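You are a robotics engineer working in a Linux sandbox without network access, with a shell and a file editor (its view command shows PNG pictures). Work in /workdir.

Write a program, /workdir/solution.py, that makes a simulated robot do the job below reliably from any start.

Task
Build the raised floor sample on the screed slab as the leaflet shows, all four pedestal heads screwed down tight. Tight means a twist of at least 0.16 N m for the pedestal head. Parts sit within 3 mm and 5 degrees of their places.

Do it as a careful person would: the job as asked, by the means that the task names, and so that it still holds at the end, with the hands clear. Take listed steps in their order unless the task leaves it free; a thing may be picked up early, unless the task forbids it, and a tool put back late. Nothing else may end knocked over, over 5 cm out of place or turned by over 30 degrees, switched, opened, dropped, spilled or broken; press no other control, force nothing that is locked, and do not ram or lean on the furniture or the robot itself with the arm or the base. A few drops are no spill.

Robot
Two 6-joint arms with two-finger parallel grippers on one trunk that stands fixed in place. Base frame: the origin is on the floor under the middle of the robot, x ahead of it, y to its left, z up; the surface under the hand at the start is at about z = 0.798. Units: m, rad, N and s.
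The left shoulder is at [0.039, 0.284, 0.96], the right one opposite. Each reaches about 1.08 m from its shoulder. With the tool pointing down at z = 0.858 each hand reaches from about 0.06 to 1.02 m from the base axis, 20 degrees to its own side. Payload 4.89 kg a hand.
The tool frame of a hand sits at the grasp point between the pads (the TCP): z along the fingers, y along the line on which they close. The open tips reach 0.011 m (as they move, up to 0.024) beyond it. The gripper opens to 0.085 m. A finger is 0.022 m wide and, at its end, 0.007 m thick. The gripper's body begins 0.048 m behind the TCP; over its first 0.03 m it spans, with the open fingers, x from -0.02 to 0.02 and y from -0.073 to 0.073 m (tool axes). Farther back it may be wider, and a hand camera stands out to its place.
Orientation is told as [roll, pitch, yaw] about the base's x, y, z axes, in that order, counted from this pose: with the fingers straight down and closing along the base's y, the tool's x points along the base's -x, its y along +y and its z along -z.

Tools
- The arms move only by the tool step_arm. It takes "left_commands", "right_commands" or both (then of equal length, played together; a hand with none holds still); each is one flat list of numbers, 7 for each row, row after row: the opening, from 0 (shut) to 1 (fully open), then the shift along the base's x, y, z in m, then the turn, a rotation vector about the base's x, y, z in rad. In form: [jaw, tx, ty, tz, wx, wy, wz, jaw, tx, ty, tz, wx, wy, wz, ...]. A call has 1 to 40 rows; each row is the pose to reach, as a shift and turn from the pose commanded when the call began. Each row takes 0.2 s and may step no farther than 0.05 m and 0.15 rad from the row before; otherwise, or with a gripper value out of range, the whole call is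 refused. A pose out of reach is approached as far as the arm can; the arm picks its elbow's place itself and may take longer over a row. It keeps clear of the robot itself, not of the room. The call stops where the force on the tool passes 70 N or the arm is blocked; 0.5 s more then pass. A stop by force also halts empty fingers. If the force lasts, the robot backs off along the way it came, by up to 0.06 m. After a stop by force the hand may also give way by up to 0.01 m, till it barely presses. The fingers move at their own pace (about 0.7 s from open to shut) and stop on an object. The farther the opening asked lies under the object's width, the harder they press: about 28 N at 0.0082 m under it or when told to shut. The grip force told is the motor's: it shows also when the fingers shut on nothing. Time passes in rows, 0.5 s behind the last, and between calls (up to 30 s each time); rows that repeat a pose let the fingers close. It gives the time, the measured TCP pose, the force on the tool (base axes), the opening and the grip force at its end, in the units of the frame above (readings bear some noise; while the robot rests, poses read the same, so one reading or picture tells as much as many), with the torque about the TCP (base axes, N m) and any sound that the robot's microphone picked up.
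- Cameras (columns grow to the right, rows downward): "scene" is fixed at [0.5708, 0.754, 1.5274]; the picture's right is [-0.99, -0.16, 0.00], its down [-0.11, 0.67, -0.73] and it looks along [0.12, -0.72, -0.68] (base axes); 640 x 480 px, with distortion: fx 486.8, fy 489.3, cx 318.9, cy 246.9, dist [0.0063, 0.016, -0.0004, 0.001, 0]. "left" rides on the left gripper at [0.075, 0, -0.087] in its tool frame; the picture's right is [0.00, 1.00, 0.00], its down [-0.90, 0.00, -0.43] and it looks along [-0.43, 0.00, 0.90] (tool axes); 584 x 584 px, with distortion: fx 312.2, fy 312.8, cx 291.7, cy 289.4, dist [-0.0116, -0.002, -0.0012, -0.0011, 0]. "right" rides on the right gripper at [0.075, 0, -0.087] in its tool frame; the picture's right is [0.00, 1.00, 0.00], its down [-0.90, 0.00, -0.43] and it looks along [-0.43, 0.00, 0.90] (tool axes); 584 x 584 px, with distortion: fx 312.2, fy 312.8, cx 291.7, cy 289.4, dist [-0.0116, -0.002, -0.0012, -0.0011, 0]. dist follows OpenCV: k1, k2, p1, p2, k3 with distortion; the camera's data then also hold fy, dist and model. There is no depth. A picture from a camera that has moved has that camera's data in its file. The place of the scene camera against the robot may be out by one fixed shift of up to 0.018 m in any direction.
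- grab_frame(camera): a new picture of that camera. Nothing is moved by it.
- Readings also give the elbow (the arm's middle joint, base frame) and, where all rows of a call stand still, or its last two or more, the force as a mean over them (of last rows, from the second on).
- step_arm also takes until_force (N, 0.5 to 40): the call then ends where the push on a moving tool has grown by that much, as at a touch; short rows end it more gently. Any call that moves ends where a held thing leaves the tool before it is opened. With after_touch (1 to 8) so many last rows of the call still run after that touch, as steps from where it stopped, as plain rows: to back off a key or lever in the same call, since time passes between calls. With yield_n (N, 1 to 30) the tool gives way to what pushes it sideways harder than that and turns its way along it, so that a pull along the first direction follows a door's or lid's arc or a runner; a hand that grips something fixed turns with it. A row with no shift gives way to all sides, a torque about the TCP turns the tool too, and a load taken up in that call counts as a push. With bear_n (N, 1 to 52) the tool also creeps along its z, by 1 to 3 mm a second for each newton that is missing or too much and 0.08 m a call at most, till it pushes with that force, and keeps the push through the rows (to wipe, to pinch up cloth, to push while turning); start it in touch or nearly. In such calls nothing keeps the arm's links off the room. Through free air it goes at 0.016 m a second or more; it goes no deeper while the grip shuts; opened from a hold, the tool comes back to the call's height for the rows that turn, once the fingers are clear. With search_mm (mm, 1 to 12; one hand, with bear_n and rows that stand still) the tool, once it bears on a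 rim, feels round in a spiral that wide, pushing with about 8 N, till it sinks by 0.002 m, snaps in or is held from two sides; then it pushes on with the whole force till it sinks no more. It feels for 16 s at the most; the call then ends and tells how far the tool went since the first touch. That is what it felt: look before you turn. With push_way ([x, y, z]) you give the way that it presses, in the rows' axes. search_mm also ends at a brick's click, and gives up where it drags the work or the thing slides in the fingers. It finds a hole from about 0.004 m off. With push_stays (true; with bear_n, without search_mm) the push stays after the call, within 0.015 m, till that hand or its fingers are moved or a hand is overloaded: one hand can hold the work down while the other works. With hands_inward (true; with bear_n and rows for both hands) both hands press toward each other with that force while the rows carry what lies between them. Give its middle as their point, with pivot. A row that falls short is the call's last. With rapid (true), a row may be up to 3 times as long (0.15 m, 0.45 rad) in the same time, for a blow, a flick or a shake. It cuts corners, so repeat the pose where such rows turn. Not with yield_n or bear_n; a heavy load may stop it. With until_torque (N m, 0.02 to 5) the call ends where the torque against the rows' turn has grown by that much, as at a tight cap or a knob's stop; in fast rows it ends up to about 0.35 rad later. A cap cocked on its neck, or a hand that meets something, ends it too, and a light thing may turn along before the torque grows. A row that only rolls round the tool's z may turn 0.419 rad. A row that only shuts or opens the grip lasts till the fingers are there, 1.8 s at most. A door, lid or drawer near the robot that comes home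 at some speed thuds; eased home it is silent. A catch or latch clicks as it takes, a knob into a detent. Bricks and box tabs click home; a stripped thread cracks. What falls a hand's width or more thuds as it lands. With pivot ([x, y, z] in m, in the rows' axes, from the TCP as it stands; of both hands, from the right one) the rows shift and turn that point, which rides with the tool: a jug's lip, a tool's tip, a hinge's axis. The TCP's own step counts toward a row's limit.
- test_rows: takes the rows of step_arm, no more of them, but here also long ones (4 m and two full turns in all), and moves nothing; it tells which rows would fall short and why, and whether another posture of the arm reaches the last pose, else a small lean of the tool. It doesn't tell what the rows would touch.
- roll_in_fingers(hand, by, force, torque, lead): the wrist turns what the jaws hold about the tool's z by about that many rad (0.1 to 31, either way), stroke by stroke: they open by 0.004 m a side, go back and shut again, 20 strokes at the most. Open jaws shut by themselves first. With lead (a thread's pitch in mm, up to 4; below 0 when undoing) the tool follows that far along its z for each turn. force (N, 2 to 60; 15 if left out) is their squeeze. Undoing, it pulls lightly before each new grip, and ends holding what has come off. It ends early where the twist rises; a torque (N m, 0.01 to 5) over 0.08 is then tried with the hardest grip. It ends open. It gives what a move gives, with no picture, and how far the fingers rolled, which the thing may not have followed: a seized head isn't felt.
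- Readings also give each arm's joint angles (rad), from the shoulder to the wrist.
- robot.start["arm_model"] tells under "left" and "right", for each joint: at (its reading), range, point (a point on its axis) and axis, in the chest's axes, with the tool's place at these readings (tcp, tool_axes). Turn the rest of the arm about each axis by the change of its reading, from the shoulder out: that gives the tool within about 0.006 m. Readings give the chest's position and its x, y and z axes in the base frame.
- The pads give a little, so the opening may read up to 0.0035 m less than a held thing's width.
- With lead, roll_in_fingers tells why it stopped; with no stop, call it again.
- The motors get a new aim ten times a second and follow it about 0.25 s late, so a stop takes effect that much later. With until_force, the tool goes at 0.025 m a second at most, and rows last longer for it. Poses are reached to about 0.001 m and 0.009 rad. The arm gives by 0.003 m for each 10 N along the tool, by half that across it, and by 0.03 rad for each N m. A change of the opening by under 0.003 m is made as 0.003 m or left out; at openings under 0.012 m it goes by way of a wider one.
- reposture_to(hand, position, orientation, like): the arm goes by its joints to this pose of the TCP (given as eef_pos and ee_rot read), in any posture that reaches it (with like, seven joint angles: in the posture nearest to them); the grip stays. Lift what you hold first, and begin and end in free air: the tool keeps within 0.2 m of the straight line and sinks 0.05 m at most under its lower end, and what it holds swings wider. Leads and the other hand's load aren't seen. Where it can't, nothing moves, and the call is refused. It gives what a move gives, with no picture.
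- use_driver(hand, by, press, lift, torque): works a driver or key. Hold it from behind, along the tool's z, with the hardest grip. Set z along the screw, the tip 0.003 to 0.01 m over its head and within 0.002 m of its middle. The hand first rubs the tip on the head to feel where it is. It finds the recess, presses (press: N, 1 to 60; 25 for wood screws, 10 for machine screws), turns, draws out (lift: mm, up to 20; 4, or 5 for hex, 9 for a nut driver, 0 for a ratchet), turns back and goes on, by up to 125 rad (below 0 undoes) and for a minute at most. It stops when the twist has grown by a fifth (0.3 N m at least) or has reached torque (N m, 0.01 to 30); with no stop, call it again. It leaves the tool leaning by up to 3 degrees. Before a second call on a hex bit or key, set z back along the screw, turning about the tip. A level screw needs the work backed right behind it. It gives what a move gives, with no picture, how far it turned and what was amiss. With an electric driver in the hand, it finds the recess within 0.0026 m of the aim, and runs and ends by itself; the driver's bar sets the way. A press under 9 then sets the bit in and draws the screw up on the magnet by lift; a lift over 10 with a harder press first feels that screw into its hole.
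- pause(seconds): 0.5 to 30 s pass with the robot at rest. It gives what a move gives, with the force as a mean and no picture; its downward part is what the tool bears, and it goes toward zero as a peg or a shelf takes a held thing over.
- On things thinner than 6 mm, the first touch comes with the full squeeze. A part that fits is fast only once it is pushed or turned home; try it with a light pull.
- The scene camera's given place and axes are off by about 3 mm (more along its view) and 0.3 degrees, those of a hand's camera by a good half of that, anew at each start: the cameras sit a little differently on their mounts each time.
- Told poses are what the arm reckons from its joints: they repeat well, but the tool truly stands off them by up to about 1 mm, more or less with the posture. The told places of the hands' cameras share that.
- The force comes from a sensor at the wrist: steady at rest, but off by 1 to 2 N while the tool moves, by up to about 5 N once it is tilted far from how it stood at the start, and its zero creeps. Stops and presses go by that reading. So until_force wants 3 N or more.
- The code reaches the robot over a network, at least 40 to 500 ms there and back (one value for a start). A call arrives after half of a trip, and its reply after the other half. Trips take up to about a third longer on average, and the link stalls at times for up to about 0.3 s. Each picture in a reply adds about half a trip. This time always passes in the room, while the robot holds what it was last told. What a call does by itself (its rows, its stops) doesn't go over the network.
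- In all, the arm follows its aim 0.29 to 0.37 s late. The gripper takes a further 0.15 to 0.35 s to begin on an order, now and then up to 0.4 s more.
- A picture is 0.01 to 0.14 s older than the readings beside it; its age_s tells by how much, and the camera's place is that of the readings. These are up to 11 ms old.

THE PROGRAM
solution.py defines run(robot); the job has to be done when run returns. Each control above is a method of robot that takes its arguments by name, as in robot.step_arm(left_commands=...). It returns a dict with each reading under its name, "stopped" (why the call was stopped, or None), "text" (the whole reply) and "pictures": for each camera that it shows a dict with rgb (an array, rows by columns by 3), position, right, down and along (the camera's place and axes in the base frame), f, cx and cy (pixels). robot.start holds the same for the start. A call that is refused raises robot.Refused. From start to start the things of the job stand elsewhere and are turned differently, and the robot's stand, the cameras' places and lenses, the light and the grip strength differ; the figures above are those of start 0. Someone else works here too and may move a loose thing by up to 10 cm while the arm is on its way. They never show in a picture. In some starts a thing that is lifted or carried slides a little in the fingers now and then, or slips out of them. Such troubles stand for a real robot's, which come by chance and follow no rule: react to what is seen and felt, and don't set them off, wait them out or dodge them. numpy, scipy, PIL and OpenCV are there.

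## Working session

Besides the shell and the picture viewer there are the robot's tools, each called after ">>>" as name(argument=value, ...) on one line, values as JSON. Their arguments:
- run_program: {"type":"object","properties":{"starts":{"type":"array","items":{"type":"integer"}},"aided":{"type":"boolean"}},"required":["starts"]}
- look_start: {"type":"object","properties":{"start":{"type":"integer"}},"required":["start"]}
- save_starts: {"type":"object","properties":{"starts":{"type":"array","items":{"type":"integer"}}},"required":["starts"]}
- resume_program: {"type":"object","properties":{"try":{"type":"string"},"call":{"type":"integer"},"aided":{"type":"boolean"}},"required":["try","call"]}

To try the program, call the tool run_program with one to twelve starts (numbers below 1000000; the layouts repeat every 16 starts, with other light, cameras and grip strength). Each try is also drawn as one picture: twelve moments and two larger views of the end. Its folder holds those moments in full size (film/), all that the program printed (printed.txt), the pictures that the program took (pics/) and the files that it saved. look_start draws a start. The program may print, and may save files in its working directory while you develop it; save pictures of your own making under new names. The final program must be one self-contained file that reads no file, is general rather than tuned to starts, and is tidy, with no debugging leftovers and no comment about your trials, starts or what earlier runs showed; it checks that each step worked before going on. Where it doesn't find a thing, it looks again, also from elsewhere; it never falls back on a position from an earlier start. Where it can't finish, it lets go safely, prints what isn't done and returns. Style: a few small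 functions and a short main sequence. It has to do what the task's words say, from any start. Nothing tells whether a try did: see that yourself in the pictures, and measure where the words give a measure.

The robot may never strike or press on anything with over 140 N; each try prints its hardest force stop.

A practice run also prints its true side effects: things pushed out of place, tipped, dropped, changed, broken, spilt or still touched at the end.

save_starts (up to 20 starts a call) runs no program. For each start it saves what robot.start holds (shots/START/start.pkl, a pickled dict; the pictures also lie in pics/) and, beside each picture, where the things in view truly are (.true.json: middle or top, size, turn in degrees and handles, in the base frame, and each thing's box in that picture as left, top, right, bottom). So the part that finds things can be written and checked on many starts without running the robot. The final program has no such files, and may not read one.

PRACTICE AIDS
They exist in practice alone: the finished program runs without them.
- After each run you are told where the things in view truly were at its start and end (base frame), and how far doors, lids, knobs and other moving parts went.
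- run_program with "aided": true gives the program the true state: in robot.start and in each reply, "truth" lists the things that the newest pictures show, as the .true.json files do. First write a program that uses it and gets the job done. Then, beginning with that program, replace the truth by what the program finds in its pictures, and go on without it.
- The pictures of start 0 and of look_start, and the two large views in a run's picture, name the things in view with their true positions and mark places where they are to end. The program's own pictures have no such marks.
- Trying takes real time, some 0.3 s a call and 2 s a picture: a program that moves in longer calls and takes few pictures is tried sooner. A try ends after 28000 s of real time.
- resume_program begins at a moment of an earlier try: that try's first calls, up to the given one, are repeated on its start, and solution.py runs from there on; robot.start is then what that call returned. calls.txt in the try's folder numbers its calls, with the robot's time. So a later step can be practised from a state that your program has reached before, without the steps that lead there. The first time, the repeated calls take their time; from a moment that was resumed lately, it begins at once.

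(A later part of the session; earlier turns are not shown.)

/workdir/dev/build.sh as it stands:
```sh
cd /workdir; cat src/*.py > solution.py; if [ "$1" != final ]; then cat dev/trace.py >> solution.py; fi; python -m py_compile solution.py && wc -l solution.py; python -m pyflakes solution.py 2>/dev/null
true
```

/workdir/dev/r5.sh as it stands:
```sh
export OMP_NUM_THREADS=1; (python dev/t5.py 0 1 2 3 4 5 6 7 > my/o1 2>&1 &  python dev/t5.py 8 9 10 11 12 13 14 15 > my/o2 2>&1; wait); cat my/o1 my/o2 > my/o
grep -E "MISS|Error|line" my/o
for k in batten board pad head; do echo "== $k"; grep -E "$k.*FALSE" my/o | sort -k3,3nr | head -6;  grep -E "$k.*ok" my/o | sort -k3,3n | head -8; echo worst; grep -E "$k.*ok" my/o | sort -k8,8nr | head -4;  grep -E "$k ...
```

```bash
cd /workdir && bash dev/r5.sh 2>&1 | tail -70; grep -c " ok " my/o; grep -c FALSE my/o; grep -c MISS my/o
```

```text
== batten
  11 batten 0.56 n=0 gap -0.5  ok 1.9mm 0deg
  11 batten 0.57 n=0 gap -0.7  ok 1.4mm 1deg
  9 batten 0.60 n=0 gap -0.6  ok 1.6mm 1deg
  10 batten 0.61 n=0 gap -0.2  ok 1.2mm 0deg
  12 batten 0.61 n=0 gap -0.4  ok 0.9mm 0deg
  7 batten 0.61 n=0 gap -0.1  ok 0.8mm 0deg
  9 batten 0.61 n=0 gap -0.7  ok 1.6mm 1deg
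  0 batten 0.62 n=0 gap -0.5  ok 0.8mm 0deg
worst
  11 batten 0.56 n=0 gap -0.5  ok 1.9mm 0deg
  6 batten 0.71 n=0 gap -0.1  ok 1.8mm 0deg
  6 batten 0.68 n=0 gap -0.2  ok 1.7mm 0deg
  15 batten 0.64 n=0 gap -0.2  ok 1.6mm 0deg
7s 7s 5s 5s 5s 5s 6s 5s 5s 5s 5s 7s 5s 6s 4s 5s 
== board
  0 board 0.68 n=0 gap -0.3  ok 0.7mm 0deg
  14 board 0.68 n=0 gap -0.6  ok 0.7mm -3deg
  10 board 0.71 n=0 gap -0.2  ok 1.0mm 0deg
  4 board 0.72 n=0 gap -0.3  ok 1.9mm 0deg
  0 board 0.73 n=0 gap -0.3  ok 0.6mm 0deg
  14 board 0.73 n=0 gap -0.3  ok 0.7mm 0deg
  14 board 0.73 n=0 gap -0.4  ok 0.7mm 1deg
  10 board 0.74 n=0 gap -0.6  ok 1.7mm -3deg
worst
  4 board 0.72 n=0 gap -0.3  ok 1.9mm 0deg
  4 board 0.79 n=0 gap -0.2  ok 1.9mm 0deg
  4 board 0.81 n=0 gap -0.3  ok 1.8mm 1deg
  10 board 0.74 n=0 gap -0.6  ok 1.7mm -3deg
  10 board 0.74 n=0 gap -0.6  ok 1.7mm -3deg
  14 board 0.68 n=0 gap -0.6  ok 0.7mm -3deg
3s 3s 2s 2s 2s 2s 2s 2s 2s 2s 3s 2s 2s 2s 2s 2s 
== pad
  2 pad 0.62 n=0 gap -0.5  ok 1.3mm -0deg
  2 pad 0.62 n=0 gap -0.6  ok 1.0mm 1deg
  14 pad 0.63 n=0 gap -0.4  ok 0.9mm -0deg
  6 pad 0.67 n=0 gap -0.6  ok 1.6mm -0deg
  10 pad 0.68 n=0 gap -0.3  ok 2.2mm -1deg
  12 pad 0.69 n=0 gap -0.6  ok 1.3mm -1deg
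  13 pad 0.72 n=0 gap -0.4  ok 2.4mm -4deg
  7 pad 0.73 n=0 gap -0.2  ok 0.6mm 0deg
worst
  4 pad 0.74 n=0 gap -0.8  ok 2.7mm -1deg
  13 pad 0.72 n=0 gap -0.4  ok 2.4mm -4deg
  10 pad 0.68 n=0 gap -0.3  ok 2.2mm -1deg
  11 pad 0.81 n=0 gap -0.0  ok 2.2mm 0deg
  13 pad 0.72 n=0 gap -0.4  ok 2.4mm -4deg
1s 1s 1s 1s 1s 1s 1s 1s 1s 1s 1s 1s 1s 1s 1s 1s 
== head
  9 head 0.36 n=0 gap -0.6  ok 2.3mm -1deg
  1 head 0.40 n=0 gap -0.2  ok 2.1mm 1deg
  13 head 0.40 n=0 gap -0.1  ok 1.6mm 0deg
  9 head 0.40 n=0 gap -0.3  ok 1.3mm -1deg
  0 head 0.42 n=0 gap -0.2  ok 0.9mm 0deg
  0 head 0.42 n=0 gap -0.3  ok 1.0mm -2deg
  2 head 0.42 n=0 gap -0.2  ok 1.0mm -1deg
  12 head 0.43 n=0 gap -0.2  ok 1.1mm -1deg
worst
  11 head 0.46 n=0 gap -0.1  ok 2.5mm -0deg
  9 head 0.36 n=0 gap -0.6  ok 2.3mm -1deg
  9 head 0.43 n=0 gap -0.2  ok 2.3mm 0deg
  1 head 0.40 n=0 gap -0.2  ok 2.1mm 1deg
16s 16s 14s 13s 13s 10s 13s 15s 14s 14s 14s 13s 14s 15s 13s 14s 
240
0
0
```

```bash
cd /workdir && cat src/15_shapes.py src/20_vision.py
```

```text
# ---------------------------------------------------------------- shapes

def box(x, y, z):
    """A block between these limits (mm); a single number stands for minus to plus."""
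    lo, hi = np.array([(-v, v) if np.isscalar(v) else sorted(v) for v in (x, y, z)]).T / 1000
    return "box", (lo + hi) / 2, (hi - lo) / 2


def rod(radius, z0, z1, x=0, y=0, form="rod"):
    """An upright cylinder (mm)."""
    return form, np.array([x, y, (z0 + z1) / 2]) / 1000, np.array([radius, radius, (z1 - z0) / 2]) / 1000


def hole(radius, z0, z1, x=0):
    return rod(radius, z0, z1, x, form="hole")


def edges(solid, spacing):
    """Points along the edges of a block or cylinder, and the edges' directions."""
    form, centre, half = solid
    if form == "box":
        for axis, a, b in product(range(3), (-1, 1), (-1, 1)):
            n = int(2 * half[axis] / spacing) + 1
            corner = np.c_[(np.arange(n) + 0.5) / n * 2 - 1, np.full(n, a), np.full(n, b)]
            yield centre + np.roll(corner, axis, 1) * half, np.tile(np.eye(3)[axis], (n, 1))
    else:
        a = np.linspace(0, 2 * np.pi, int(10 + 6 * half[0] / spacing), endpoint=False)
        for end in (-1, 1):
            yield centre + np.c_[np.cos(a), np.sin(a), 0 * a + end] * half, np.c_[-np.sin(a), np.cos(a), 0 * a]


def surface(solid, spacing):
    """Points all over a block or cylinder."""
    form, centre, half = solid
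    grid = np.stack(np.meshgrid(*(np.linspace(-1, 1, int(2 * h / spacing) + 2) for h in half)), -1).reshape(-1, 3)
    grid = grid[np.abs(grid).max(1) == 1]
    if form == "rod":
        grid[:, :2] *= (np.abs(grid[:, :2]).max(1) / (norm(grid[:, :2], axis=1) + 1e-9))[:, None]
    return centre + grid * half


class Shape:
    """A body of blocks and cylinders."""

    def __init__(self, solids, spacing):
        self.solids, self.spacing = solids, spacing
        full = [s for s in solids if s[0] != "hole"]
        self.round = np.array([s[0] == "rod" for s in full])
        self.centres, self.halves = (np.array([s[k] for s in full]) for k in (1, 2))
        lo, hi = (self.centres - self.halves).min(0), (self.centres + self.halves).max(0)
        self.middle, self.radius, self.height = (lo + hi) / 2, norm(hi - lo) / 2, hi[2]
        self.points, self.tangents = (np.vstack(v) for v in zip(*(e for s in solids for e in edges(s, spacing))))
        self.core = self.middle + (self.points - self.middle) * 0.6
        self.patches = [surface(s, spacing) for s in full]
        self.skin = np.vstack(self.patches)
        for _, centre, half in (s for s in solids if s[0] == "hole"):
            self.skin = self.skin[norm((self.skin - centre)[:, :2], axis=1) > half[0] + 0.002]

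    def joined(self, other, T):
        """This shape with another one set square on it."""
        added = [(form, place(T, centre), np.abs(T[:3, :3]) @ half) for form, centre, half in other.solids]
        return Shape(self.solids + added, self.spacing)

    def outline(self, eye):
        """Points and directions of the edges that show from there."""
        points, tangents = [self.points], [self.tangents]
        for centre, half in zip(self.centres[self.round], self.halves[self.round]):
            sight = eye - centre
            n = int(half[2] / 0.0015) + 1
            along = ((np.arange(n) + 0.5) / n * 2 - 1)[:, None] * Z
            for side in (-1, 1):
                a = heading(sight) + side * np.arccos(min(1, half[0] / (norm(sight[:2]) + 1e-9)))
                points.append(centre + (along + [np.cos(a), np.sin(a), 0]) * half)
                tangents.append(np.tile(Z, (n, 1)))
        points, tangents = np.vstack(points), np.vstack(tangents)
        shows = ~self.hides(points, eye, -0.0001)
        return points[shows], tangents[shows]

    def hides(self, points, eye, margin):
        """Which points lie behind the body, grown by a margin."""
        start, half = points[:, None] - self.centres, self.halves + margin
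        way = (eye - points)[:, None] + 1e-9
        a, b = (-half - start) / way, (half - start) / way
        enter, leave = np.minimum(a, b).max(2), np.maximum(a, b).min(2)
        s, w = start[..., :2], way[..., :2]
        ww, sw = (w * w).sum(2), (s * w).sum(2)
        root = np.sqrt(np.maximum(sw * sw - ww * ((s * s).sum(2) - half[:, 0] ** 2), 0))
        enter = np.where(self.round, np.maximum(enter, (-sw - root) / ww), enter)
        leave = np.where(self.round, np.minimum(leave, (-sw + root) / ww), leave)
        return (np.minimum(leave, 1) > np.maximum(enter, 0)).any(1)

    def distance(self, points):
        d = np.abs(points[:, None] - self.centres)
        d[:, self.round, 0], d[:, self.round, 1] = norm(d[:, self.round, :2], axis=2), 0
        d -= self.halves
        return (norm(np.maximum(d, 0), axis=2) + np.minimum(d.max(2), 0)).min(1)


STUDS = [(x, y) for x in (63, -63) for y in (75, -75)]      # mm from the slab's middle
PEGS = [84, 42, 0, -42, -84]                                # mm along a batten
SHAPES = {
    "slab": Shape([box(106, 112, (0, 20.5))]
                  + [rod(r, z0, z1, x, y) for x, y in STUDS
                     for r, z0, z1 in ((30, 20.5, 25), (15, 25, 37.5), (8.8, 37.5, 49.5))], 0.006),
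    "head": Shape([rod(15.3, 0, 13), rod(21.4, 13, 25.7), rod(3.9, 25.7, 53), hole(10, 0, 13)], 0.003),
    "pad": Shape([rod(19, 0, 12), hole(4.6, 0, 12)], 0.003),
    "batten": Shape([box(103, 13, (0, 24))] + [rod(3.9, 24, 38, x) for x in PEGS]
                    + [hole(4.6, 0, 24, x) for x in (-63, 63)], 0.005),
    "board": Shape([box(105, 19.5, (0, 15))] + [hole(4.6, 0, 15, x) for x in (-75, 75)], 0.005),
    "mat": Shape([box(190, 380, (-1000 * MAT_THICKNESS, 0))], 0.02),
    "ground": Shape([box(190, 380, (-100, 0)), box(900, 900, (-100, -1000 * MAT_THICKNESS))], 0.3),
    # what the hands keep off, from the mat's middle: the leaflet's easel, the tools and the table's ends
    "surrounds": Shape([box((220 + 20 * k, 700), 290, (-9, 25 + 40 * k)) for k in range(7)]
                       + [box((340, 700), 900, (-9, 100)), box((-700, -410), 900, (-9, 20)),
                          box(700, (-540, -900), (-9, 65)), box(700, (620, 900), (-9, 20))], 0.1),
}
UNSEEN = ("ground", "surrounds")                            # shapes that stand for no edges in pictures

Spec = namedtuple("Spec", [
    "width",        # across the fingers
    "hub",          # the height at which it is held
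    "bite",         # how far the finger tips pass the hub
    "pin",          # how far it slides on
    "slack",        # how far over its seat it may be let go
    "holes",        # their places along its x axis
    "least",        # the support in pictures that shows it is there
    "fair",         # the support that shows how it lies
])
PARTS = {
    "batten": Spec(0.026, 0.016, 0.012, 0.016, 0.008, (-0.063, 0.063), 0.35, 0.5),
    "board": Spec(0.039, 0.012, 0.0105, 0.015, 0.012, (-0.075, 0.075), 0.42, 0.6),
    "pad": Spec(0.038, 0.006, 0.0045, 0.028, 0.015, (0,), 0.38, 0.5),
    "head": Spec(0.044, 0.0195, 0.010, 0.003, 0.002, (0,), 0.32, 0.35),
}
CLEAR = 1.7                                 # so many times the least support leaves no doubt
ROUND = ("head", "pad")

# thin places to hold by: for a head in a tight spot, and for a batten that lies on its side
HEAD_PIN = PARTS["head"]._replace(width=0.008, hub=0.042, bite=0.007)
BATTEN_PEG = PARTS["batten"]._replace(width=0.008, hub=0.038, bite=0.005)
TOUCH = PARTS["pad"]._replace(width=0, hub=0, bite=0)       # with shut fingers

# the range of red over blue, and the least brightness
TINTS = {"head": (0, 1.4, 0.33), "pad": (1.9, np.inf, 0)}

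# the leaflet: each part and its seat on the slab, in order
STEPS = ([("head", shift(x / 1000, y / 1000, 0.038)) for x, y in STUDS]
         + [("pad", shift(x / 1000, y / 1000, 0.064)) for x, y in STUDS]
         + [("batten", shift(0, y, 0.076)) for y in (0.075, -0.075)]
         + [("board", shift(x / 1000, 0, 0.1) @ turn(np.pi / 2 * Z)) for x in PEGS])


def tip_reach(opening):
    """How far the finger tips stand beyond the TCP."""
    return np.sqrt(0.0575 ** 2 - (opening / 2 - 0.0055) ** 2) - 0.033


@lru_cache(None)
def gripper(opening_mm):
    """The gripper in its tool frame."""
    y, tip = opening_mm / 2, 1000 * tip_reach(opening_mm / 1000)
    finger = [(11, (y, y + 7.5), (tip - 14, tip)),
              (11, (y, y + 14), (tip - 38, tip - 14)),
              (14, (y + 2, y + 22), (tip - 50, tip - 32)),
              (20, (y - 3, y + 31), (tip - 62, tip - 44)),
              (20, (min(y - 3, 14), max(y + 31, 68)), (-105, tip - 62))]
    return Shape([box(x, (s * y0, s * y1), z) for x, (y0, y1), z in finger for s in (-1, 1)]
                 + [box(20, 30, (-105, -48)), rod(42, -190, -72)], 0.007)


# the camera on its strut and the block across from it, with some room to spare
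FITTINGS = Shape([box((35, 103), 20, (-128, -76)), box((-63, -35), 22, (-124, -70))], 0.007)


class Thing:
    """A shape at a pose in the base frame."""

    def __init__(self, kind, pose, shape=None):
        self.kind, self.pose, self.shape = kind, pose, shape or SHAPES[kind]
        self.merit = 0.0        # how well the pictures bore it out
        self.sharp = None       # the arm that has just measured it from close by

    @property
    def middle(self):
        return place(self.pose, self.shape.middle)

    @property
    def axis(self):
        return self.pose[:3, 2]

    @property
    def skin(self):
        return place(self.pose, self.shape.skin)

    def moved(self, T):
        return Thing(self.kind, T @ self.pose, self.shape)

    def distance(self, points):
        return self.shape.distance(place(inv(self.pose), np.atleast_2d(points)))

    def hides(self, points, eye, margin=0.0015):
        T = inv(self.pose)
        return self.shape.hides(place(T, points), place(T, eye), margin)

    def nears(self, other):
        return other is not self and other.distance(self.middle)[0] < self.shape.radius + 0.005

    def overlaps(self, other):
        return self.nears(other) and (other.distance(place(self.pose, self.shape.core)) < -0.002).mean() > 0.08

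    def lies_on(self, other):
        return other is not self and other.hides(self.skin, self.middle - 10 * Z, -0.003).any()


def bearings(thing, count):
    """Level directions all round, the first along the thing."""
    return [place(turn((heading(thing.pose[:3, 0]) + 2 * np.pi * k / count) * Z), X) for k in range(count)]


def gap(points, things):
    """How near these points come to any of the things."""
    return min((thing.distance(points).min() for thing in things), default=np.inf)


# ---------------------------------------------------------------- measuring in pictures

def sample(image, uv):
    uv = np.asarray(uv, np.float32)
    flat = uv.reshape(-1, uv.shape[-2], 2)
    out = cv2.remap(image, flat, None, cv2.INTER_LINEAR, borderMode=cv2.BORDER_REPLICATE)
    return out.reshape(uv.shape[:-1] + image.shape[2:])


def blur(image, sigma):
    return cv2.GaussianBlur(image, (0, 0), sigma)


def camera_pose(picture):
    T = shift(picture["position"])
    T[:3, :3] = Rotation.from_matrix(np.column_stack([picture[k] for k in ("right", "down", "along")])).as_matrix()
    return T


class View:
    """A picture of a hand camera, freed of its distortion."""

    def __init__(self, picture, arm):
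        self.arm, self.told = arm, camera_pose(picture)
        self.hand = Thing("hand", self.told @ inv(arm.lens), gripper(round(1000 * arm.width)))
        K = np.array([[picture["f"], 0, picture["cx"]], [0, picture["fy"], picture["cy"]], [0, 0, 1]])
        self.focal, self.centre = np.diag(K)[:2], K[:2, 2]
        self.size = np.array(picture["rgb"].shape[1::-1])
        grid = cv2.initUndistortRectifyMap(K, np.array(picture["dist"], float), None, K,
                                           tuple(map(int, self.size)), cv2.CV_32FC1)
        self.image = blur(cv2.remap(picture["rgb"].astype(np.float32), *grid, cv2.INTER_CUBIC,
                                    borderMode=cv2.BORDER_REPLICATE), 0.8)
        gx, gy = (cv2.Sobel(self.image, -1, *d, scale=1 / 8) for d in ((1, 0), (0, 1)))
        xx, yy, xy = ((a * b).sum(2) for a, b in ((gx, gx), (gy, gy), (gx, gy)))
        floor = max(3.0, 2.2 * np.sqrt(np.median(xx + yy)))
        # the direction of the edge at each pixel, as the doubled angle, with a strength up to 1
        self.grain = np.dstack([xx - yy, 2 * xy]) / (xx + yy + floor ** 2)[..., None]
        self.soft_grain, self.floor = blur(self.grain, 1.2), floor

    @property
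    def pose(self):
        return self.told @ self.arm.mount

    @cached_property
    def plan(self):
        return Plan(self)

    @cached_property
    def lines(self):
        """The two ends of each long, straight edge, as points on their lines of sight."""
        detector, image = cv2.createLineSegmentDetector(), self.image.clip(0, 255).astype(np.uint8)
        found = [detector.detect(image[..., channel].copy())[0] for channel in range(3)]
        ends = np.array([line for lines in found if lines is not None for line in lines]).reshape(-1, 2, 2)
        return [self.sight(pair) for pair in ends if norm(pair[0] - pair[1]) > 100]

    @property
    def eye(self):
        return self.pose[:3, 3]

    def project(self, points):
        c = place(inv(self.pose), points)
        return c[..., :2] / np.maximum(c[..., 2:], 1e-3) * self.focal + self.centre

    def sight(self, uv):
        """Points on the lines of sight through these pixels."""
        return place(self.pose, np.insert((uv - self.centre) / self.focal, 2, 1, axis=-1))

    def inside(self, uv):
        return ((uv > 4) & (uv < self.size - 5)).all(-1)

    def sees(self, points, others=()):
        shows = self.inside(self.project(points))
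        for thing in (self.hand, *others):
            if shows.any():
                shows[shows] = ~thing.hides(points[shows], self.eye)
        return shows

    def at_height(self, point, z):
        """Where the line of sight through a point meets a level."""
        return self.eye + (point - self.eye) * (z - self.eye[2]) / (point[2] - self.eye[2])

    def trace(self, points, tangents):
        """The pixels of edge points, and the edges' normals in the picture."""
        uv = self.project(points)
        t = self.project(points + 1e-4 * tangents) - uv
        return uv, t[..., ::-1] * [-1, 1] / (norm(t, axis=-1, keepdims=True) + 1e-12)

    def outline(self, thing, others=()):
        """The edges of a thing that show here, in the thing's own frame."""
        if not self.inside(self.project(place(thing.pose, thing.shape.points[::5]))).any():
            return np.zeros((0, 3)), np.zeros((0, 3))
        points, tangents = thing.shape.outline(place(inv(thing.pose), self.eye))
        sight = (self.eye - thing.middle) / norm(self.eye - thing.middle)
        near = [o for o in others if o is not thing and o.kind not in UNSEEN
                and norm(np.cross(o.middle - thing.middle, sight)) < o.shape.radius + thing.shape.radius]
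        shows = self.sees(place(thing.pose, points), near)
        return points[shows], tangents[shows]

    def share(self, thing, others=()):
        """How much of a thing's outline is in the picture and not hidden."""
        return len(self.outline(thing, others)[0]) / (1 + len(thing.shape.outline(place(inv(thing.pose), self.eye))[0]))

    def shows(self, thing, others, share=0.55):
        """Whether enough of a thing would show here, and not too far aside."""
        sight = self.eye - thing.middle
        return norm(sight) < max(1.7 * sight[2], CLOSE) and self.share(thing, others) > share

    def vague(self, thing, others):
        """Whether too little of a thing shows to tell it by; a few lines side by side could be anything."""
        points, tangents = self.outline(thing, others)
        normals = self.trace(place(thing.pose, points), tangents @ thing.pose[:3, :3].T)[1]
        across = (len(normals) - norm(doubled(normals).sum(0))) / 2
        edge_on = thing.kind == "board" and abs(thing.axis @ (self.eye - thing.middle)) < 0.04
        return across < 7 or self.share(thing) < 0.3 or edge_on and abs(thing.pose[2, 1]) < 0.95

    def tinted(self, thing, others):
        """Whether the picture has a part's colour where the part would show."""
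        low, high, least = TINTS.get(thing.kind, (0, np.inf, 0))
        points = thing.middle + 0.85 * (thing.skin - thing.middle)
        points = points[self.sees(points, others)]
        if not len(points):
            return False
        colour = sample(self.image, self.project(points))
        red, _, blue = colour.T + 10
        bright = colour.mean(1) >= least * np.percentile(self.image[::8, ::8].mean(2), 80)
        return (bright & (red > low * blue) & (red < high * blue)).mean() > 0.7

    def unexplained(self, things):
        """The picture's edges, without those of these things."""
        known = np.zeros(self.size[::-1], np.uint8)
        for thing in (t for t in things if t.kind not in UNSEEN):
            u, v = self.project(place(thing.pose, self.outline(thing, things)[0])).round().astype(int).T
            known[v, u] = 1
        return self.soft_grain * (cv2.dilate(known, np.ones((7, 7))) == 0)[..., None]

    def match(self, pose, outline, reach):
        """For each edge point: its place, its pull on the picture, and the way to the edge seen."""
        points = place(pose, outline[0])
        uv, normal = self.trace(points, outline[1] @ pose[:3, :3].T)
        steps = np.arange(-reach - 1, reach + 1.1, 0.5)
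        line, side = uv[:, None] + steps[:, None] * normal[:, None], normal[:, None, ::-1] * [-1, 1]
        colour = sum(sample(self.image, line + k * side) for k in (-1, 0, 1)) / 3
        slope = norm(colour[:, 2:] - colour[:, :-2], axis=2)
        before, here, after = slope[:, :-2], slope[:, 1:-1], slope[:, 2:]
        steps = steps[2:-2]
        merit = np.sqrt(here) * (here >= before) * (here >= after) * np.exp(-(steps / reach) ** 2)
        i, k = np.arange(len(uv)), merit.argmax(1)
        before, here, after = before[i, k], here[i, k], after[i, k]
        miss = steps[k] + 0.25 * (before - after) / np.minimum(before - 2 * here + after, -1e-6)
        weight = (merit[i, k] > 0) * here ** 2 / (here ** 2 + 4 * self.floor ** 2)
        pull = np.column_stack([((self.project(points + 1e-4 * e) - uv) * normal).sum(1) for e in (X, Y, Z)]) / 1e-4
        miss = np.clip(miss, -reach, reach)
        return points, pull, miss, weight / (1 + (miss / (0.2 * reach + 0.15)) ** 2)

    def marks(self, poses, outline, grain):
        """How well the picture's grain runs with each edge point (up to 1), and the edges' normals."""
        R = np.swapaxes(poses[..., :3, :3], -1, -2)
        uv, normal = self.trace(outline[0] @ R + poses[..., None, :3, 3], outline[1] @ R)
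        return (sample(grain, uv) * doubled(normal)).sum(-1) * self.inside(uv), normal

    def agreement(self, pose, outline, grain):
        """How well the picture shows these edges, in the direction where it does so least."""
        marks, normal = self.marks(pose, outline, grain)
        ways = np.arange(6) * np.pi / 6
        share = (normal @ [np.cos(ways), np.sin(ways)]) ** 4 + 0.03
        return (marks @ share / share.sum(0)).min()


def doubled(normal):
    x, y = normal[..., 0], normal[..., 1]
    return np.stack([x * x - y * y, 2 * x * y], -1)


def support(thing, views, others=()):
    """How well the pictures bear a thing out, up to 1. Pegs that stick out sideways hardly show on the floor."""
    total, count = 0, 1
    for view in views:
        points, tangents = view.outline(thing, others)
        if thing.kind == "batten" and thing.axis[2] < 0.5:
            keep = (points[:, 2] < 0.025) | (np.arange(len(points)) % 4 == 0)
            points, tangents = points[keep], tangents[keep]
        if len(points):
            total += view.agreement(thing.pose, (points, tangents), view.grain) * len(points)
            count += len(points)
    return total / count


def contacts(thing, others):
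    """Like View.match, for the points where a thing should touch what it lies on."""
    near = [o for o in others if o.kind != "surrounds" and thing.nears(o)]

    def gaps_at(points):
        return np.min([o.distance(points) for o in near] + [np.ones(len(points))], axis=0)

    gaps = gaps_at(thing.skin)
    touch = gaps < max(gaps.min(), 0) + 0.0007
    points, gaps = thing.skin[touch], gaps[touch]
    pull = np.column_stack([gaps_at(points + 1e-4 * e) - gaps for e in (X, Y, Z)]) / 1e-4
    return points, pull, -gaps, (gaps < 0.012) / 0.0001 ** 2 / len(gaps)


FREE = (0.01, 0.01, 0.01, 0.3, 0.3, 0.3)
NEARBY = (0.005, 0.005, 0.005, 0.1, 0.1, 0.1)
LEVEL = (0.01, 0.01, 0.0005, 1e-5, 1e-5, 0.02)
IN_FINGERS = (0.01, 0.001, 0.01, 0.03, 0.3, 0.02)


def fit(thing, views, others=(), reaches=(6, 4, 3, 2, 2), trust=FREE, axes=np.eye(3), lying=False):
    """Moves a thing till its edges lie on those in the pictures, and gives its support.

    trust says how far it may be off, in shifts along and turns about the axes."""
    frame = np.kron(np.eye(2), axes)
    stiffness, moved = frame @ np.diag(np.array(trust, float) ** -2) @ frame.T, np.zeros(6)
    for round_, reach in enumerate(reaches):
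        if round_ % 3 == 0:
            outlines = [(v, o) for v in views for o in [v.outline(thing, others)] if len(o[0])]
        if not outlines:
            return 0.0
        terms = [v.match(thing.pose, o, reach) for v, o in outlines] + ([contacts(thing, others)] if lying else [])
        points, pull, miss, weight = (np.concatenate(c) for c in zip(*terms))
        J = np.c_[pull, np.cross(points - thing.middle, pull)]
        step = np.linalg.solve(J.T * weight @ J + stiffness, J.T * weight @ miss - stiffness @ moved)
        moved += step
        thing.pose = shift(thing.middle + step[:3]) @ turn(step[3:]) @ shift(-thing.middle) @ thing.pose
    return support(thing, views, others)


def calibrate(slab, views, arms):
    """Finds how the cameras truly sit on the hands, from many views of the slab."""
    stiffness = np.diag(np.array([1, 1, 1e-6, 1e-6, 1e-6, 1] + ([0.0004] * 3 + [0.0008] * 3) * len(arms)) ** -2)
    moved = np.zeros(len(stiffness))
    for reach in (14, 11, 8, 6, 5, 4, 3, 3, 2, 2, 2):
        H, g = stiffness.copy(), -stiffness @ moved
        for view in views:
            outline = view.outline(slab)
            if len(outline[0]):
                points, pull, miss, weight = view.match(slab.pose, outline, reach)
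                J, k, R = np.zeros((len(miss), len(moved))), 6 + 6 * arms.index(view.arm), view.pose[:3, :3]
                J[:, :6] = np.c_[pull, np.cross(points - slab.middle, pull)]
                J[:, k:k + 6] = -np.c_[pull @ R, np.cross(points - view.eye, pull) @ R]
                H, g = H + J.T * weight @ J, g + J.T * weight @ miss
        step = np.linalg.solve(H, g)
        moved += step
        slab.pose = shift(slab.middle + step[:3]) @ turn(step[3:6]) @ shift(-slab.middle) @ slab.pose
        for arm, s in zip(arms, step[6:].reshape(-1, 6)):
            arm.mount = arm.mount @ shift(s[:3]) @ turn(s[3:])
```

```bash
cd /workdir && cat src/25_find.py
```

```text
# ---------------------------------------------------------------- finding things

class Plan:
    """A picture redrawn as a map of the table, with the spots that hint at parts."""

    CELL, HEIGHT = 0.0015, TABLE_Z + 0.025

    def __init__(self, view):
        centre = view.at_height(place(view.pose, [0, -0.2, 1]), self.HEIGHT)
        steps = np.arange(-0.36, 0.36, self.CELL)
        self.points = np.float32(centre + steps[:, None, None] * X + steps[:, None] * Y)
        coarse = self.points[2::4, 2::4]
        clear = view.sees(coarse.reshape(-1, 3)).reshape(coarse.shape[:2])
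        clear &= norm(coarse - view.eye, axis=2) < 1.7 * (view.eye[2] - self.HEIGHT)
        self.clear = cv2.resize(cv2.erode(clear.astype(np.uint8), np.ones((3, 3))), (len(steps),) * 2,
                                interpolation=cv2.INTER_NEAREST) > 0
        self.colour = np.log(np.maximum(sample(view.image, view.project(self.points)), 0) + 10)
        self.light = self.colour.mean(2)

    def smooth(self, image, sigma):
        return blur(image, sigma / self.CELL)

    def peaks(self, merit, least, apart, most):
        size = int(apart / self.CELL) * 2 + 1
        merit = (merit * self.clear).astype(np.float32)
        top = (merit >= cv2.dilate(merit, np.ones((size, size)))) & (merit > least)
        return self.points[top][np.argsort(-merit[top])[:most]].astype(float)

    def dark_spots(self, sigma, least, most):
        image = self.smooth(self.light, sigma)
        xx, yy, xy = (cv2.Sobel(image, -1, *d, scale=0.25) for d in ((2, 0), (0, 2), (1, 1)))
        return self.peaks(lesser_root(xx, yy, xy) * (sigma / self.CELL) ** 2, least, 2 * sigma, most)

    def red_spots(self):
        r, g, b = self.colour.transpose(2, 0, 1)
        return self.peaks(self.smooth(r - 2 * g + b, 0.008), 0.35, 0.02, 10)

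    def grey_spots(self):
        """Grey places with edges in all directions."""
        r, g, b = self.colour.transpose(2, 0, 1)
        coolest = np.percentile((r - b)[self.clear], 2) if self.clear.any() else 0
        grey = np.exp(-(np.maximum(r - b - coolest, 0) / 0.3) ** 2).astype(np.float32)
        gx, gy = (cv2.Sobel(self.light, -1, *d, scale=1 / 8) for d in ((1, 0), (0, 1)))
        weight = self.clear / (gx * gx + gy * gy + 0.03 ** 2)
        corner = lesser_root(*(self.smooth(m * weight, 0.012) for m in (gx * gx, gy * gy, gx * gy)))
        return self.peaks(np.sqrt(np.maximum(corner, 0)) * self.smooth(grey, 0.007), 0.08, 0.015, 20)


def lesser_root(xx, yy, xy):
    return (xx + yy) / 2 - np.hypot((xx - yy) / 2, xy)


def rails(view, pairs, apart, anywhere):
    """Poses whose x axis runs through a pair of spots if they lie that far apart: level and low ones, or any."""
    slopes, top = (both(0, 0.12, 0.25, 0.45, 0.7), 0.17) if anywhere else ([0], 0.065)
    for (a, b), slope in product(np.reshape(list(pairs), (-1, 2, 3)) - view.eye, slopes):
        a, b = a / -a[2], b / -b[2]
        rise = -b * apart * np.sin(slope)
        p, q = np.array([(b - a) @ rise, rise @ rise - apart ** 2]) / ((b - a) @ (b - a))
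        scale = np.sqrt(p * p - min(q, 0)) - p
        middle = view.eye + (scale * (a + b) + rise) / 2
        if q < 0 and abs(rise[2]) / 2 - 0.015 < middle[2] - TABLE_Z < top:
            yield shift(middle) @ turn(heading(scale * (b - a) + rise) * Z) @ turn(-slope * Y)


def best_slid(view, kind, poses, spot):
    """Of these poses of a thing at a spot, each slid about a little, the one that best matches a picture's edges."""
    best, pixel = (-1, None), norm(spot - view.eye) / view.focal[0]
    slide = np.array(list(product(np.arange(-0.014, 0.0141, 0.002) / pixel, repeat=2)))
    for T in poses:
        points, tangents = SHAPES[kind].outline(place(inv(T), view.eye))
        uv, normal = view.trace(place(T, points[::2]), tangents[::2] @ T[:3, :3].T)
        marks = (sample(view.soft_grain, uv + slide[:, None]) * doubled(normal)).sum(2).mean(1)
        if marks.max() > best[0]:
            seen = view.sight(view.project(spot) + slide[marks.argmax()])
            best = marks.max(), shift(view.at_height(seen, spot[2]) - spot) @ T
    return best[1]


def slab_guesses(view):
    """Poses of the slab with two of its pedestal feet on dark spots."""
    for T, side in product(rails(view, combinations(view.plan.dark_spots(0.02, 0.12, 8), 2), 0.15, False), (-1, 1)):
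        T = shift(view.at_height(T[:3, 3] - 0.028 * Z, TABLE_Z + MAT_THICKNESS) - T[:3, 3]) @ T
        T = T @ shift(0, side * 0.063, 0) @ turn(np.pi / 2 * Z)
        T = T if T[0, 0] > 0 else T @ turn(np.pi * Z)
        if view.shows(Thing("slab", T), [], 0.4):
            yield best_slid(view, "slab", [T @ turn(yaw * Z) for yaw in both(0, 0.025, 0.05)], T[:3, 3])


def locate_slab(views):
    """The slab as the picture that shows it best has it; None if no picture shows it clearly."""
    slabs = []
    for view in views:
        for slab in (Thing("slab", pose) for pose in slab_guesses(view)):
            slab.merit = fit(slab, [view], trust=LEVEL) * view.share(slab)
            slabs.append(slab)
    return max((slab for slab in slabs if slab.merit > 0.38), key=lambda slab: slab.merit, default=None)


def bar_guesses(kind, view, grain, others, anywhere):
    """The likeliest poses of a board or batten with two holes or pegs on dark spots, or an edge on a line."""
    shape, (x, y, z) = SHAPES[kind], SHAPES[kind].halves[0]
    anchors = [2 * z * Z] + [(peg, 0, 0.033) for peg in both(0.021) if kind == "batten"]
    signs = [(combinations(view.plan.dark_spots(0.003, 0.05, 50), 2), np.ptp(PARTS[kind].holes), anchors)]
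    if anywhere:
        signs.append((view.lines, 2 * x, list(product([0], both(y), (0, 2 * z)))))
    rolls, guesses = np.arange(-9, 10) * np.pi / 16 if anywhere else [0], []
    for pairs, apart, anchors in signs:
        settings = np.array([turn(roll * X) @ inv(shift(anchor)) for roll, anchor in product(rolls, anchors)])
        for rail in rails(view, pairs, apart, anywhere):
            if 0 < gap(rail[:3, 3], others) < 0.08:
                marks = view.marks(rail @ settings, (shape.points[::5], shape.tangents[::5]), grain)[0].mean(1)
                guesses += [(marks[k], rail @ settings[k]) for k in np.argsort(marks)[-6:]]
    return [pose for _, pose in sorted(guesses, key=lambda guess: -guess[0])[:400]]


def round_guesses(kind, view, others, anywhere):
    """Poses of a pad or head at each spot of its colour, at the levels where something would bear it."""
    spots, slopes, height = ((view.plan.red_spots(), (0, 0.4, np.pi / 2), 0.013) if kind == "pad"
                             else (view.plan.grey_spots(), (0, 1.1, np.pi / 2, 2.15), 0.029))
    for spot, level in product(spots, (0.02, 0.04, 0.065) if anywhere else (0, SLAB_THICKNESS)):
        spot = view.at_height(spot, TABLE_Z + height + level)
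        if gap(spot, others) > 0.002 and gap(spot, bearers(others, anywhere)) < height + 0.008:
            for slope in slopes:
                poses = [shift(spot) @ turn(way * Z) @ turn(slope * Y) @ shift(-PARTS[kind].hub * Z)
                         for way in np.linspace(0, 2 * np.pi, 24 if slope else 1, endpoint=False)]
                yield best_slid(view, kind, poses, spot)


def bearers(things, anywhere):
    return [t for t in things if t.kind in ("ground", "slab") or anywhere and t.kind in PARTS]


def possible(part, others):
    """Whether a part could lie there: borne about its middle, not sunk into anything, nor among the surrounds."""
    gaps = np.min([t.distance(part.skin) for t in bearers(others, True)], axis=0)
    borne = part.shape.skin[gaps < 0.03, 0]
    return ((borne < 0.025).any() and (borne > -0.025).any() and gap(part.skin, bearers(others, False)) > -0.008
            and gap(part.middle, [t for t in others if t.kind == "surrounds"]) > 0)


def laid(thing, view, under):
    """A thing slid along the line of sight till it lies on what is under it, or on the table beside that."""
    def sunk(thing, depth):
        return thing.moved(shift(view.at_height(thing.middle, thing.middle[2] - depth) - thing.middle))

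    low = sunk(thing, thing.skin[:, 2].min() - TABLE_Z)
    for _ in range(3):
        depth = gap(thing.skin, under)
        thing = sunk(thing, depth if abs(depth) < 0.025 else 0)
    beside = under and 0.003 < apart(low.pose, thing.pose) < 0.025 and gap(low.skin, under) > -0.003
    return [thing, low] if beside else [thing]


def shortlist(kind, view, others, anywhere):
    """The guesses that best match the edges which the others don't account for, a few for each place."""
    grain, best = view.unexplained(others), []
    poses = (round_guesses(kind, view, others, anywhere) if kind in ROUND else
             bar_guesses(kind, view, grain, others, anywhere))
    guesses = [t for t in (Thing(kind, pose) for pose in poses) if view.shows(t, [], 0.4)]
    for thing in guesses:
        thing.merit = view.agreement(thing.pose, view.outline(thing), grain)
    for thing in sorted(guesses, key=lambda t: -t.merit):
        if len(best) < 16 and thing.merit > 0.05 and sum(norm(t.middle - thing.middle) < 0.03 for t in best) < 5:
            best.append(thing)
    return best


def find(kind, views, others, seeds=(), wanted=0):
    """The parts of a kind that the pictures show besides the others, the clearest first.

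    If fewer than wanted lie about in the usual ways, they are also sought tilted and on top of things."""
    found, least = [], PARTS[kind].least

    def weigh(pose, view, lying, new=False):
        thing = Thing(kind, pose)
        thing.merit = fit(thing, views, others, lying=lying)
        touching = lying and gap(thing.skin, bearers(others, True)) < 0.006
        rivals = [t for t in found if thing.overlaps(t) or norm(thing.middle - t.middle) < 0.02]
        bars = [least if touching else CLEAR * least] + [t.merit + 0.1 * (not lying) for t in rivals]
        if (thing.merit > max(bars) and possible(thing, others + found)
                and view.tinted(thing, others) and not (new and view.vague(thing, others))):
            found[:] = [t for t in found if t not in rivals] + [thing]

    for seed in seeds:
        for thing in [seed] + laid(seed, views[0], bearers(others, False)):
            weigh(thing.pose, views[0], True)
        weigh(seed.pose, views[0], False)
    for anywhere, view in product((False, True), views):
        if anywhere and (not wanted or sum(t.merit > PARTS[kind].fair for t in found) >= wanted):
            break
        known = others + [t for t in found if t.merit > CLEAR * least]
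        for guess in shortlist(kind, view, known, anywhere):
            for thing in laid(guess, view, bearers(known, anywhere)) + [guess] * anywhere:
                if (not any(map(thing.overlaps, known))
                        and fit(thing, [view], others, (5, 3, 2), NEARBY, lying=thing is not guess) > least - 0.1):
                    weigh(thing.pose, view, thing is not guess, new=True)
    return sorted(found, key=lambda t: -t.merit)


def find_held(part, view, others):
    """Measures a part in the fingers, where it may have slid or turned; gives its support."""
    tool, least = view.hand.pose[:3, :3], PARTS[part.kind].least
    squash = np.diag([1, min((view.arm.width + 0.001) / PARTS["pad"].width, 1) if part.kind == "pad" else 1, 1, 1])

    def measure(slide, reaches):
        thing = Thing(part.kind, slide @ part.pose @ squash)
        return fit(thing, [view], others, reaches, IN_FINGERS, tool), thing.pose @ inv(squash)

    steady = measure(np.eye(4), (3, 2, 2, 2))
    trials = [(steady[0] + 0.06, steady[1]), measure(np.eye(4), (8, 6, 4, 3, 2, 2))]
    if max(merit for merit, _ in trials) < least + 0.25:
        grip = place(view.hand.pose, 0.015 * Z)
        for x, z, a in product((0, -0.008, 0.008), (0, 0.006, 0.012), (0, -0.15, 0.15, -0.35, 0.35)):
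            slide = shift(grip + x * tool[:, 0] - z * Z) @ turn(a * tool[:, 1]) @ shift(-grip)
            merit, pose = measure(slide, (14, 10, 8, 6, 4, 3, 2))
            trials.append((merit - 0.03, pose))
    merit, pose = max(trials, key=lambda t: t[0])
    if merit > least - 0.1:
        part.pose = pose
    return merit


def find_seated(kind, pose, views, others):
    """The part that the pictures show on the pins at this pose, or higher up on them, if there is one."""
    trust = (0.0002, 0.0002, 0.005, 0.0003, 0.0003 if kind in ROUND else 0.03, 0.002)
    trials = [Thing(kind, shift(height * Z) @ pose) for height in (0, 0.005, 0.01)]
    for thing in trials:
        thing.merit = fit(thing, views, others, trust=trust, axes=pose[:3, :3])
    best = max(trials, key=lambda t: t.merit + 0.04 * (t is trials[0]))
    return best if best.merit > PARTS[kind].least and views[-1].tinted(best, []) else None
```

```bash
cd /workdir && bash dev/build.sh final && mkdir -p my/src_035 && cp src/*.py my/src_035/ && md5sum solution.py
```

```text
1580 solution.py
cda7e29ac794e5df68688cf5b12a59a0  solution.py
```

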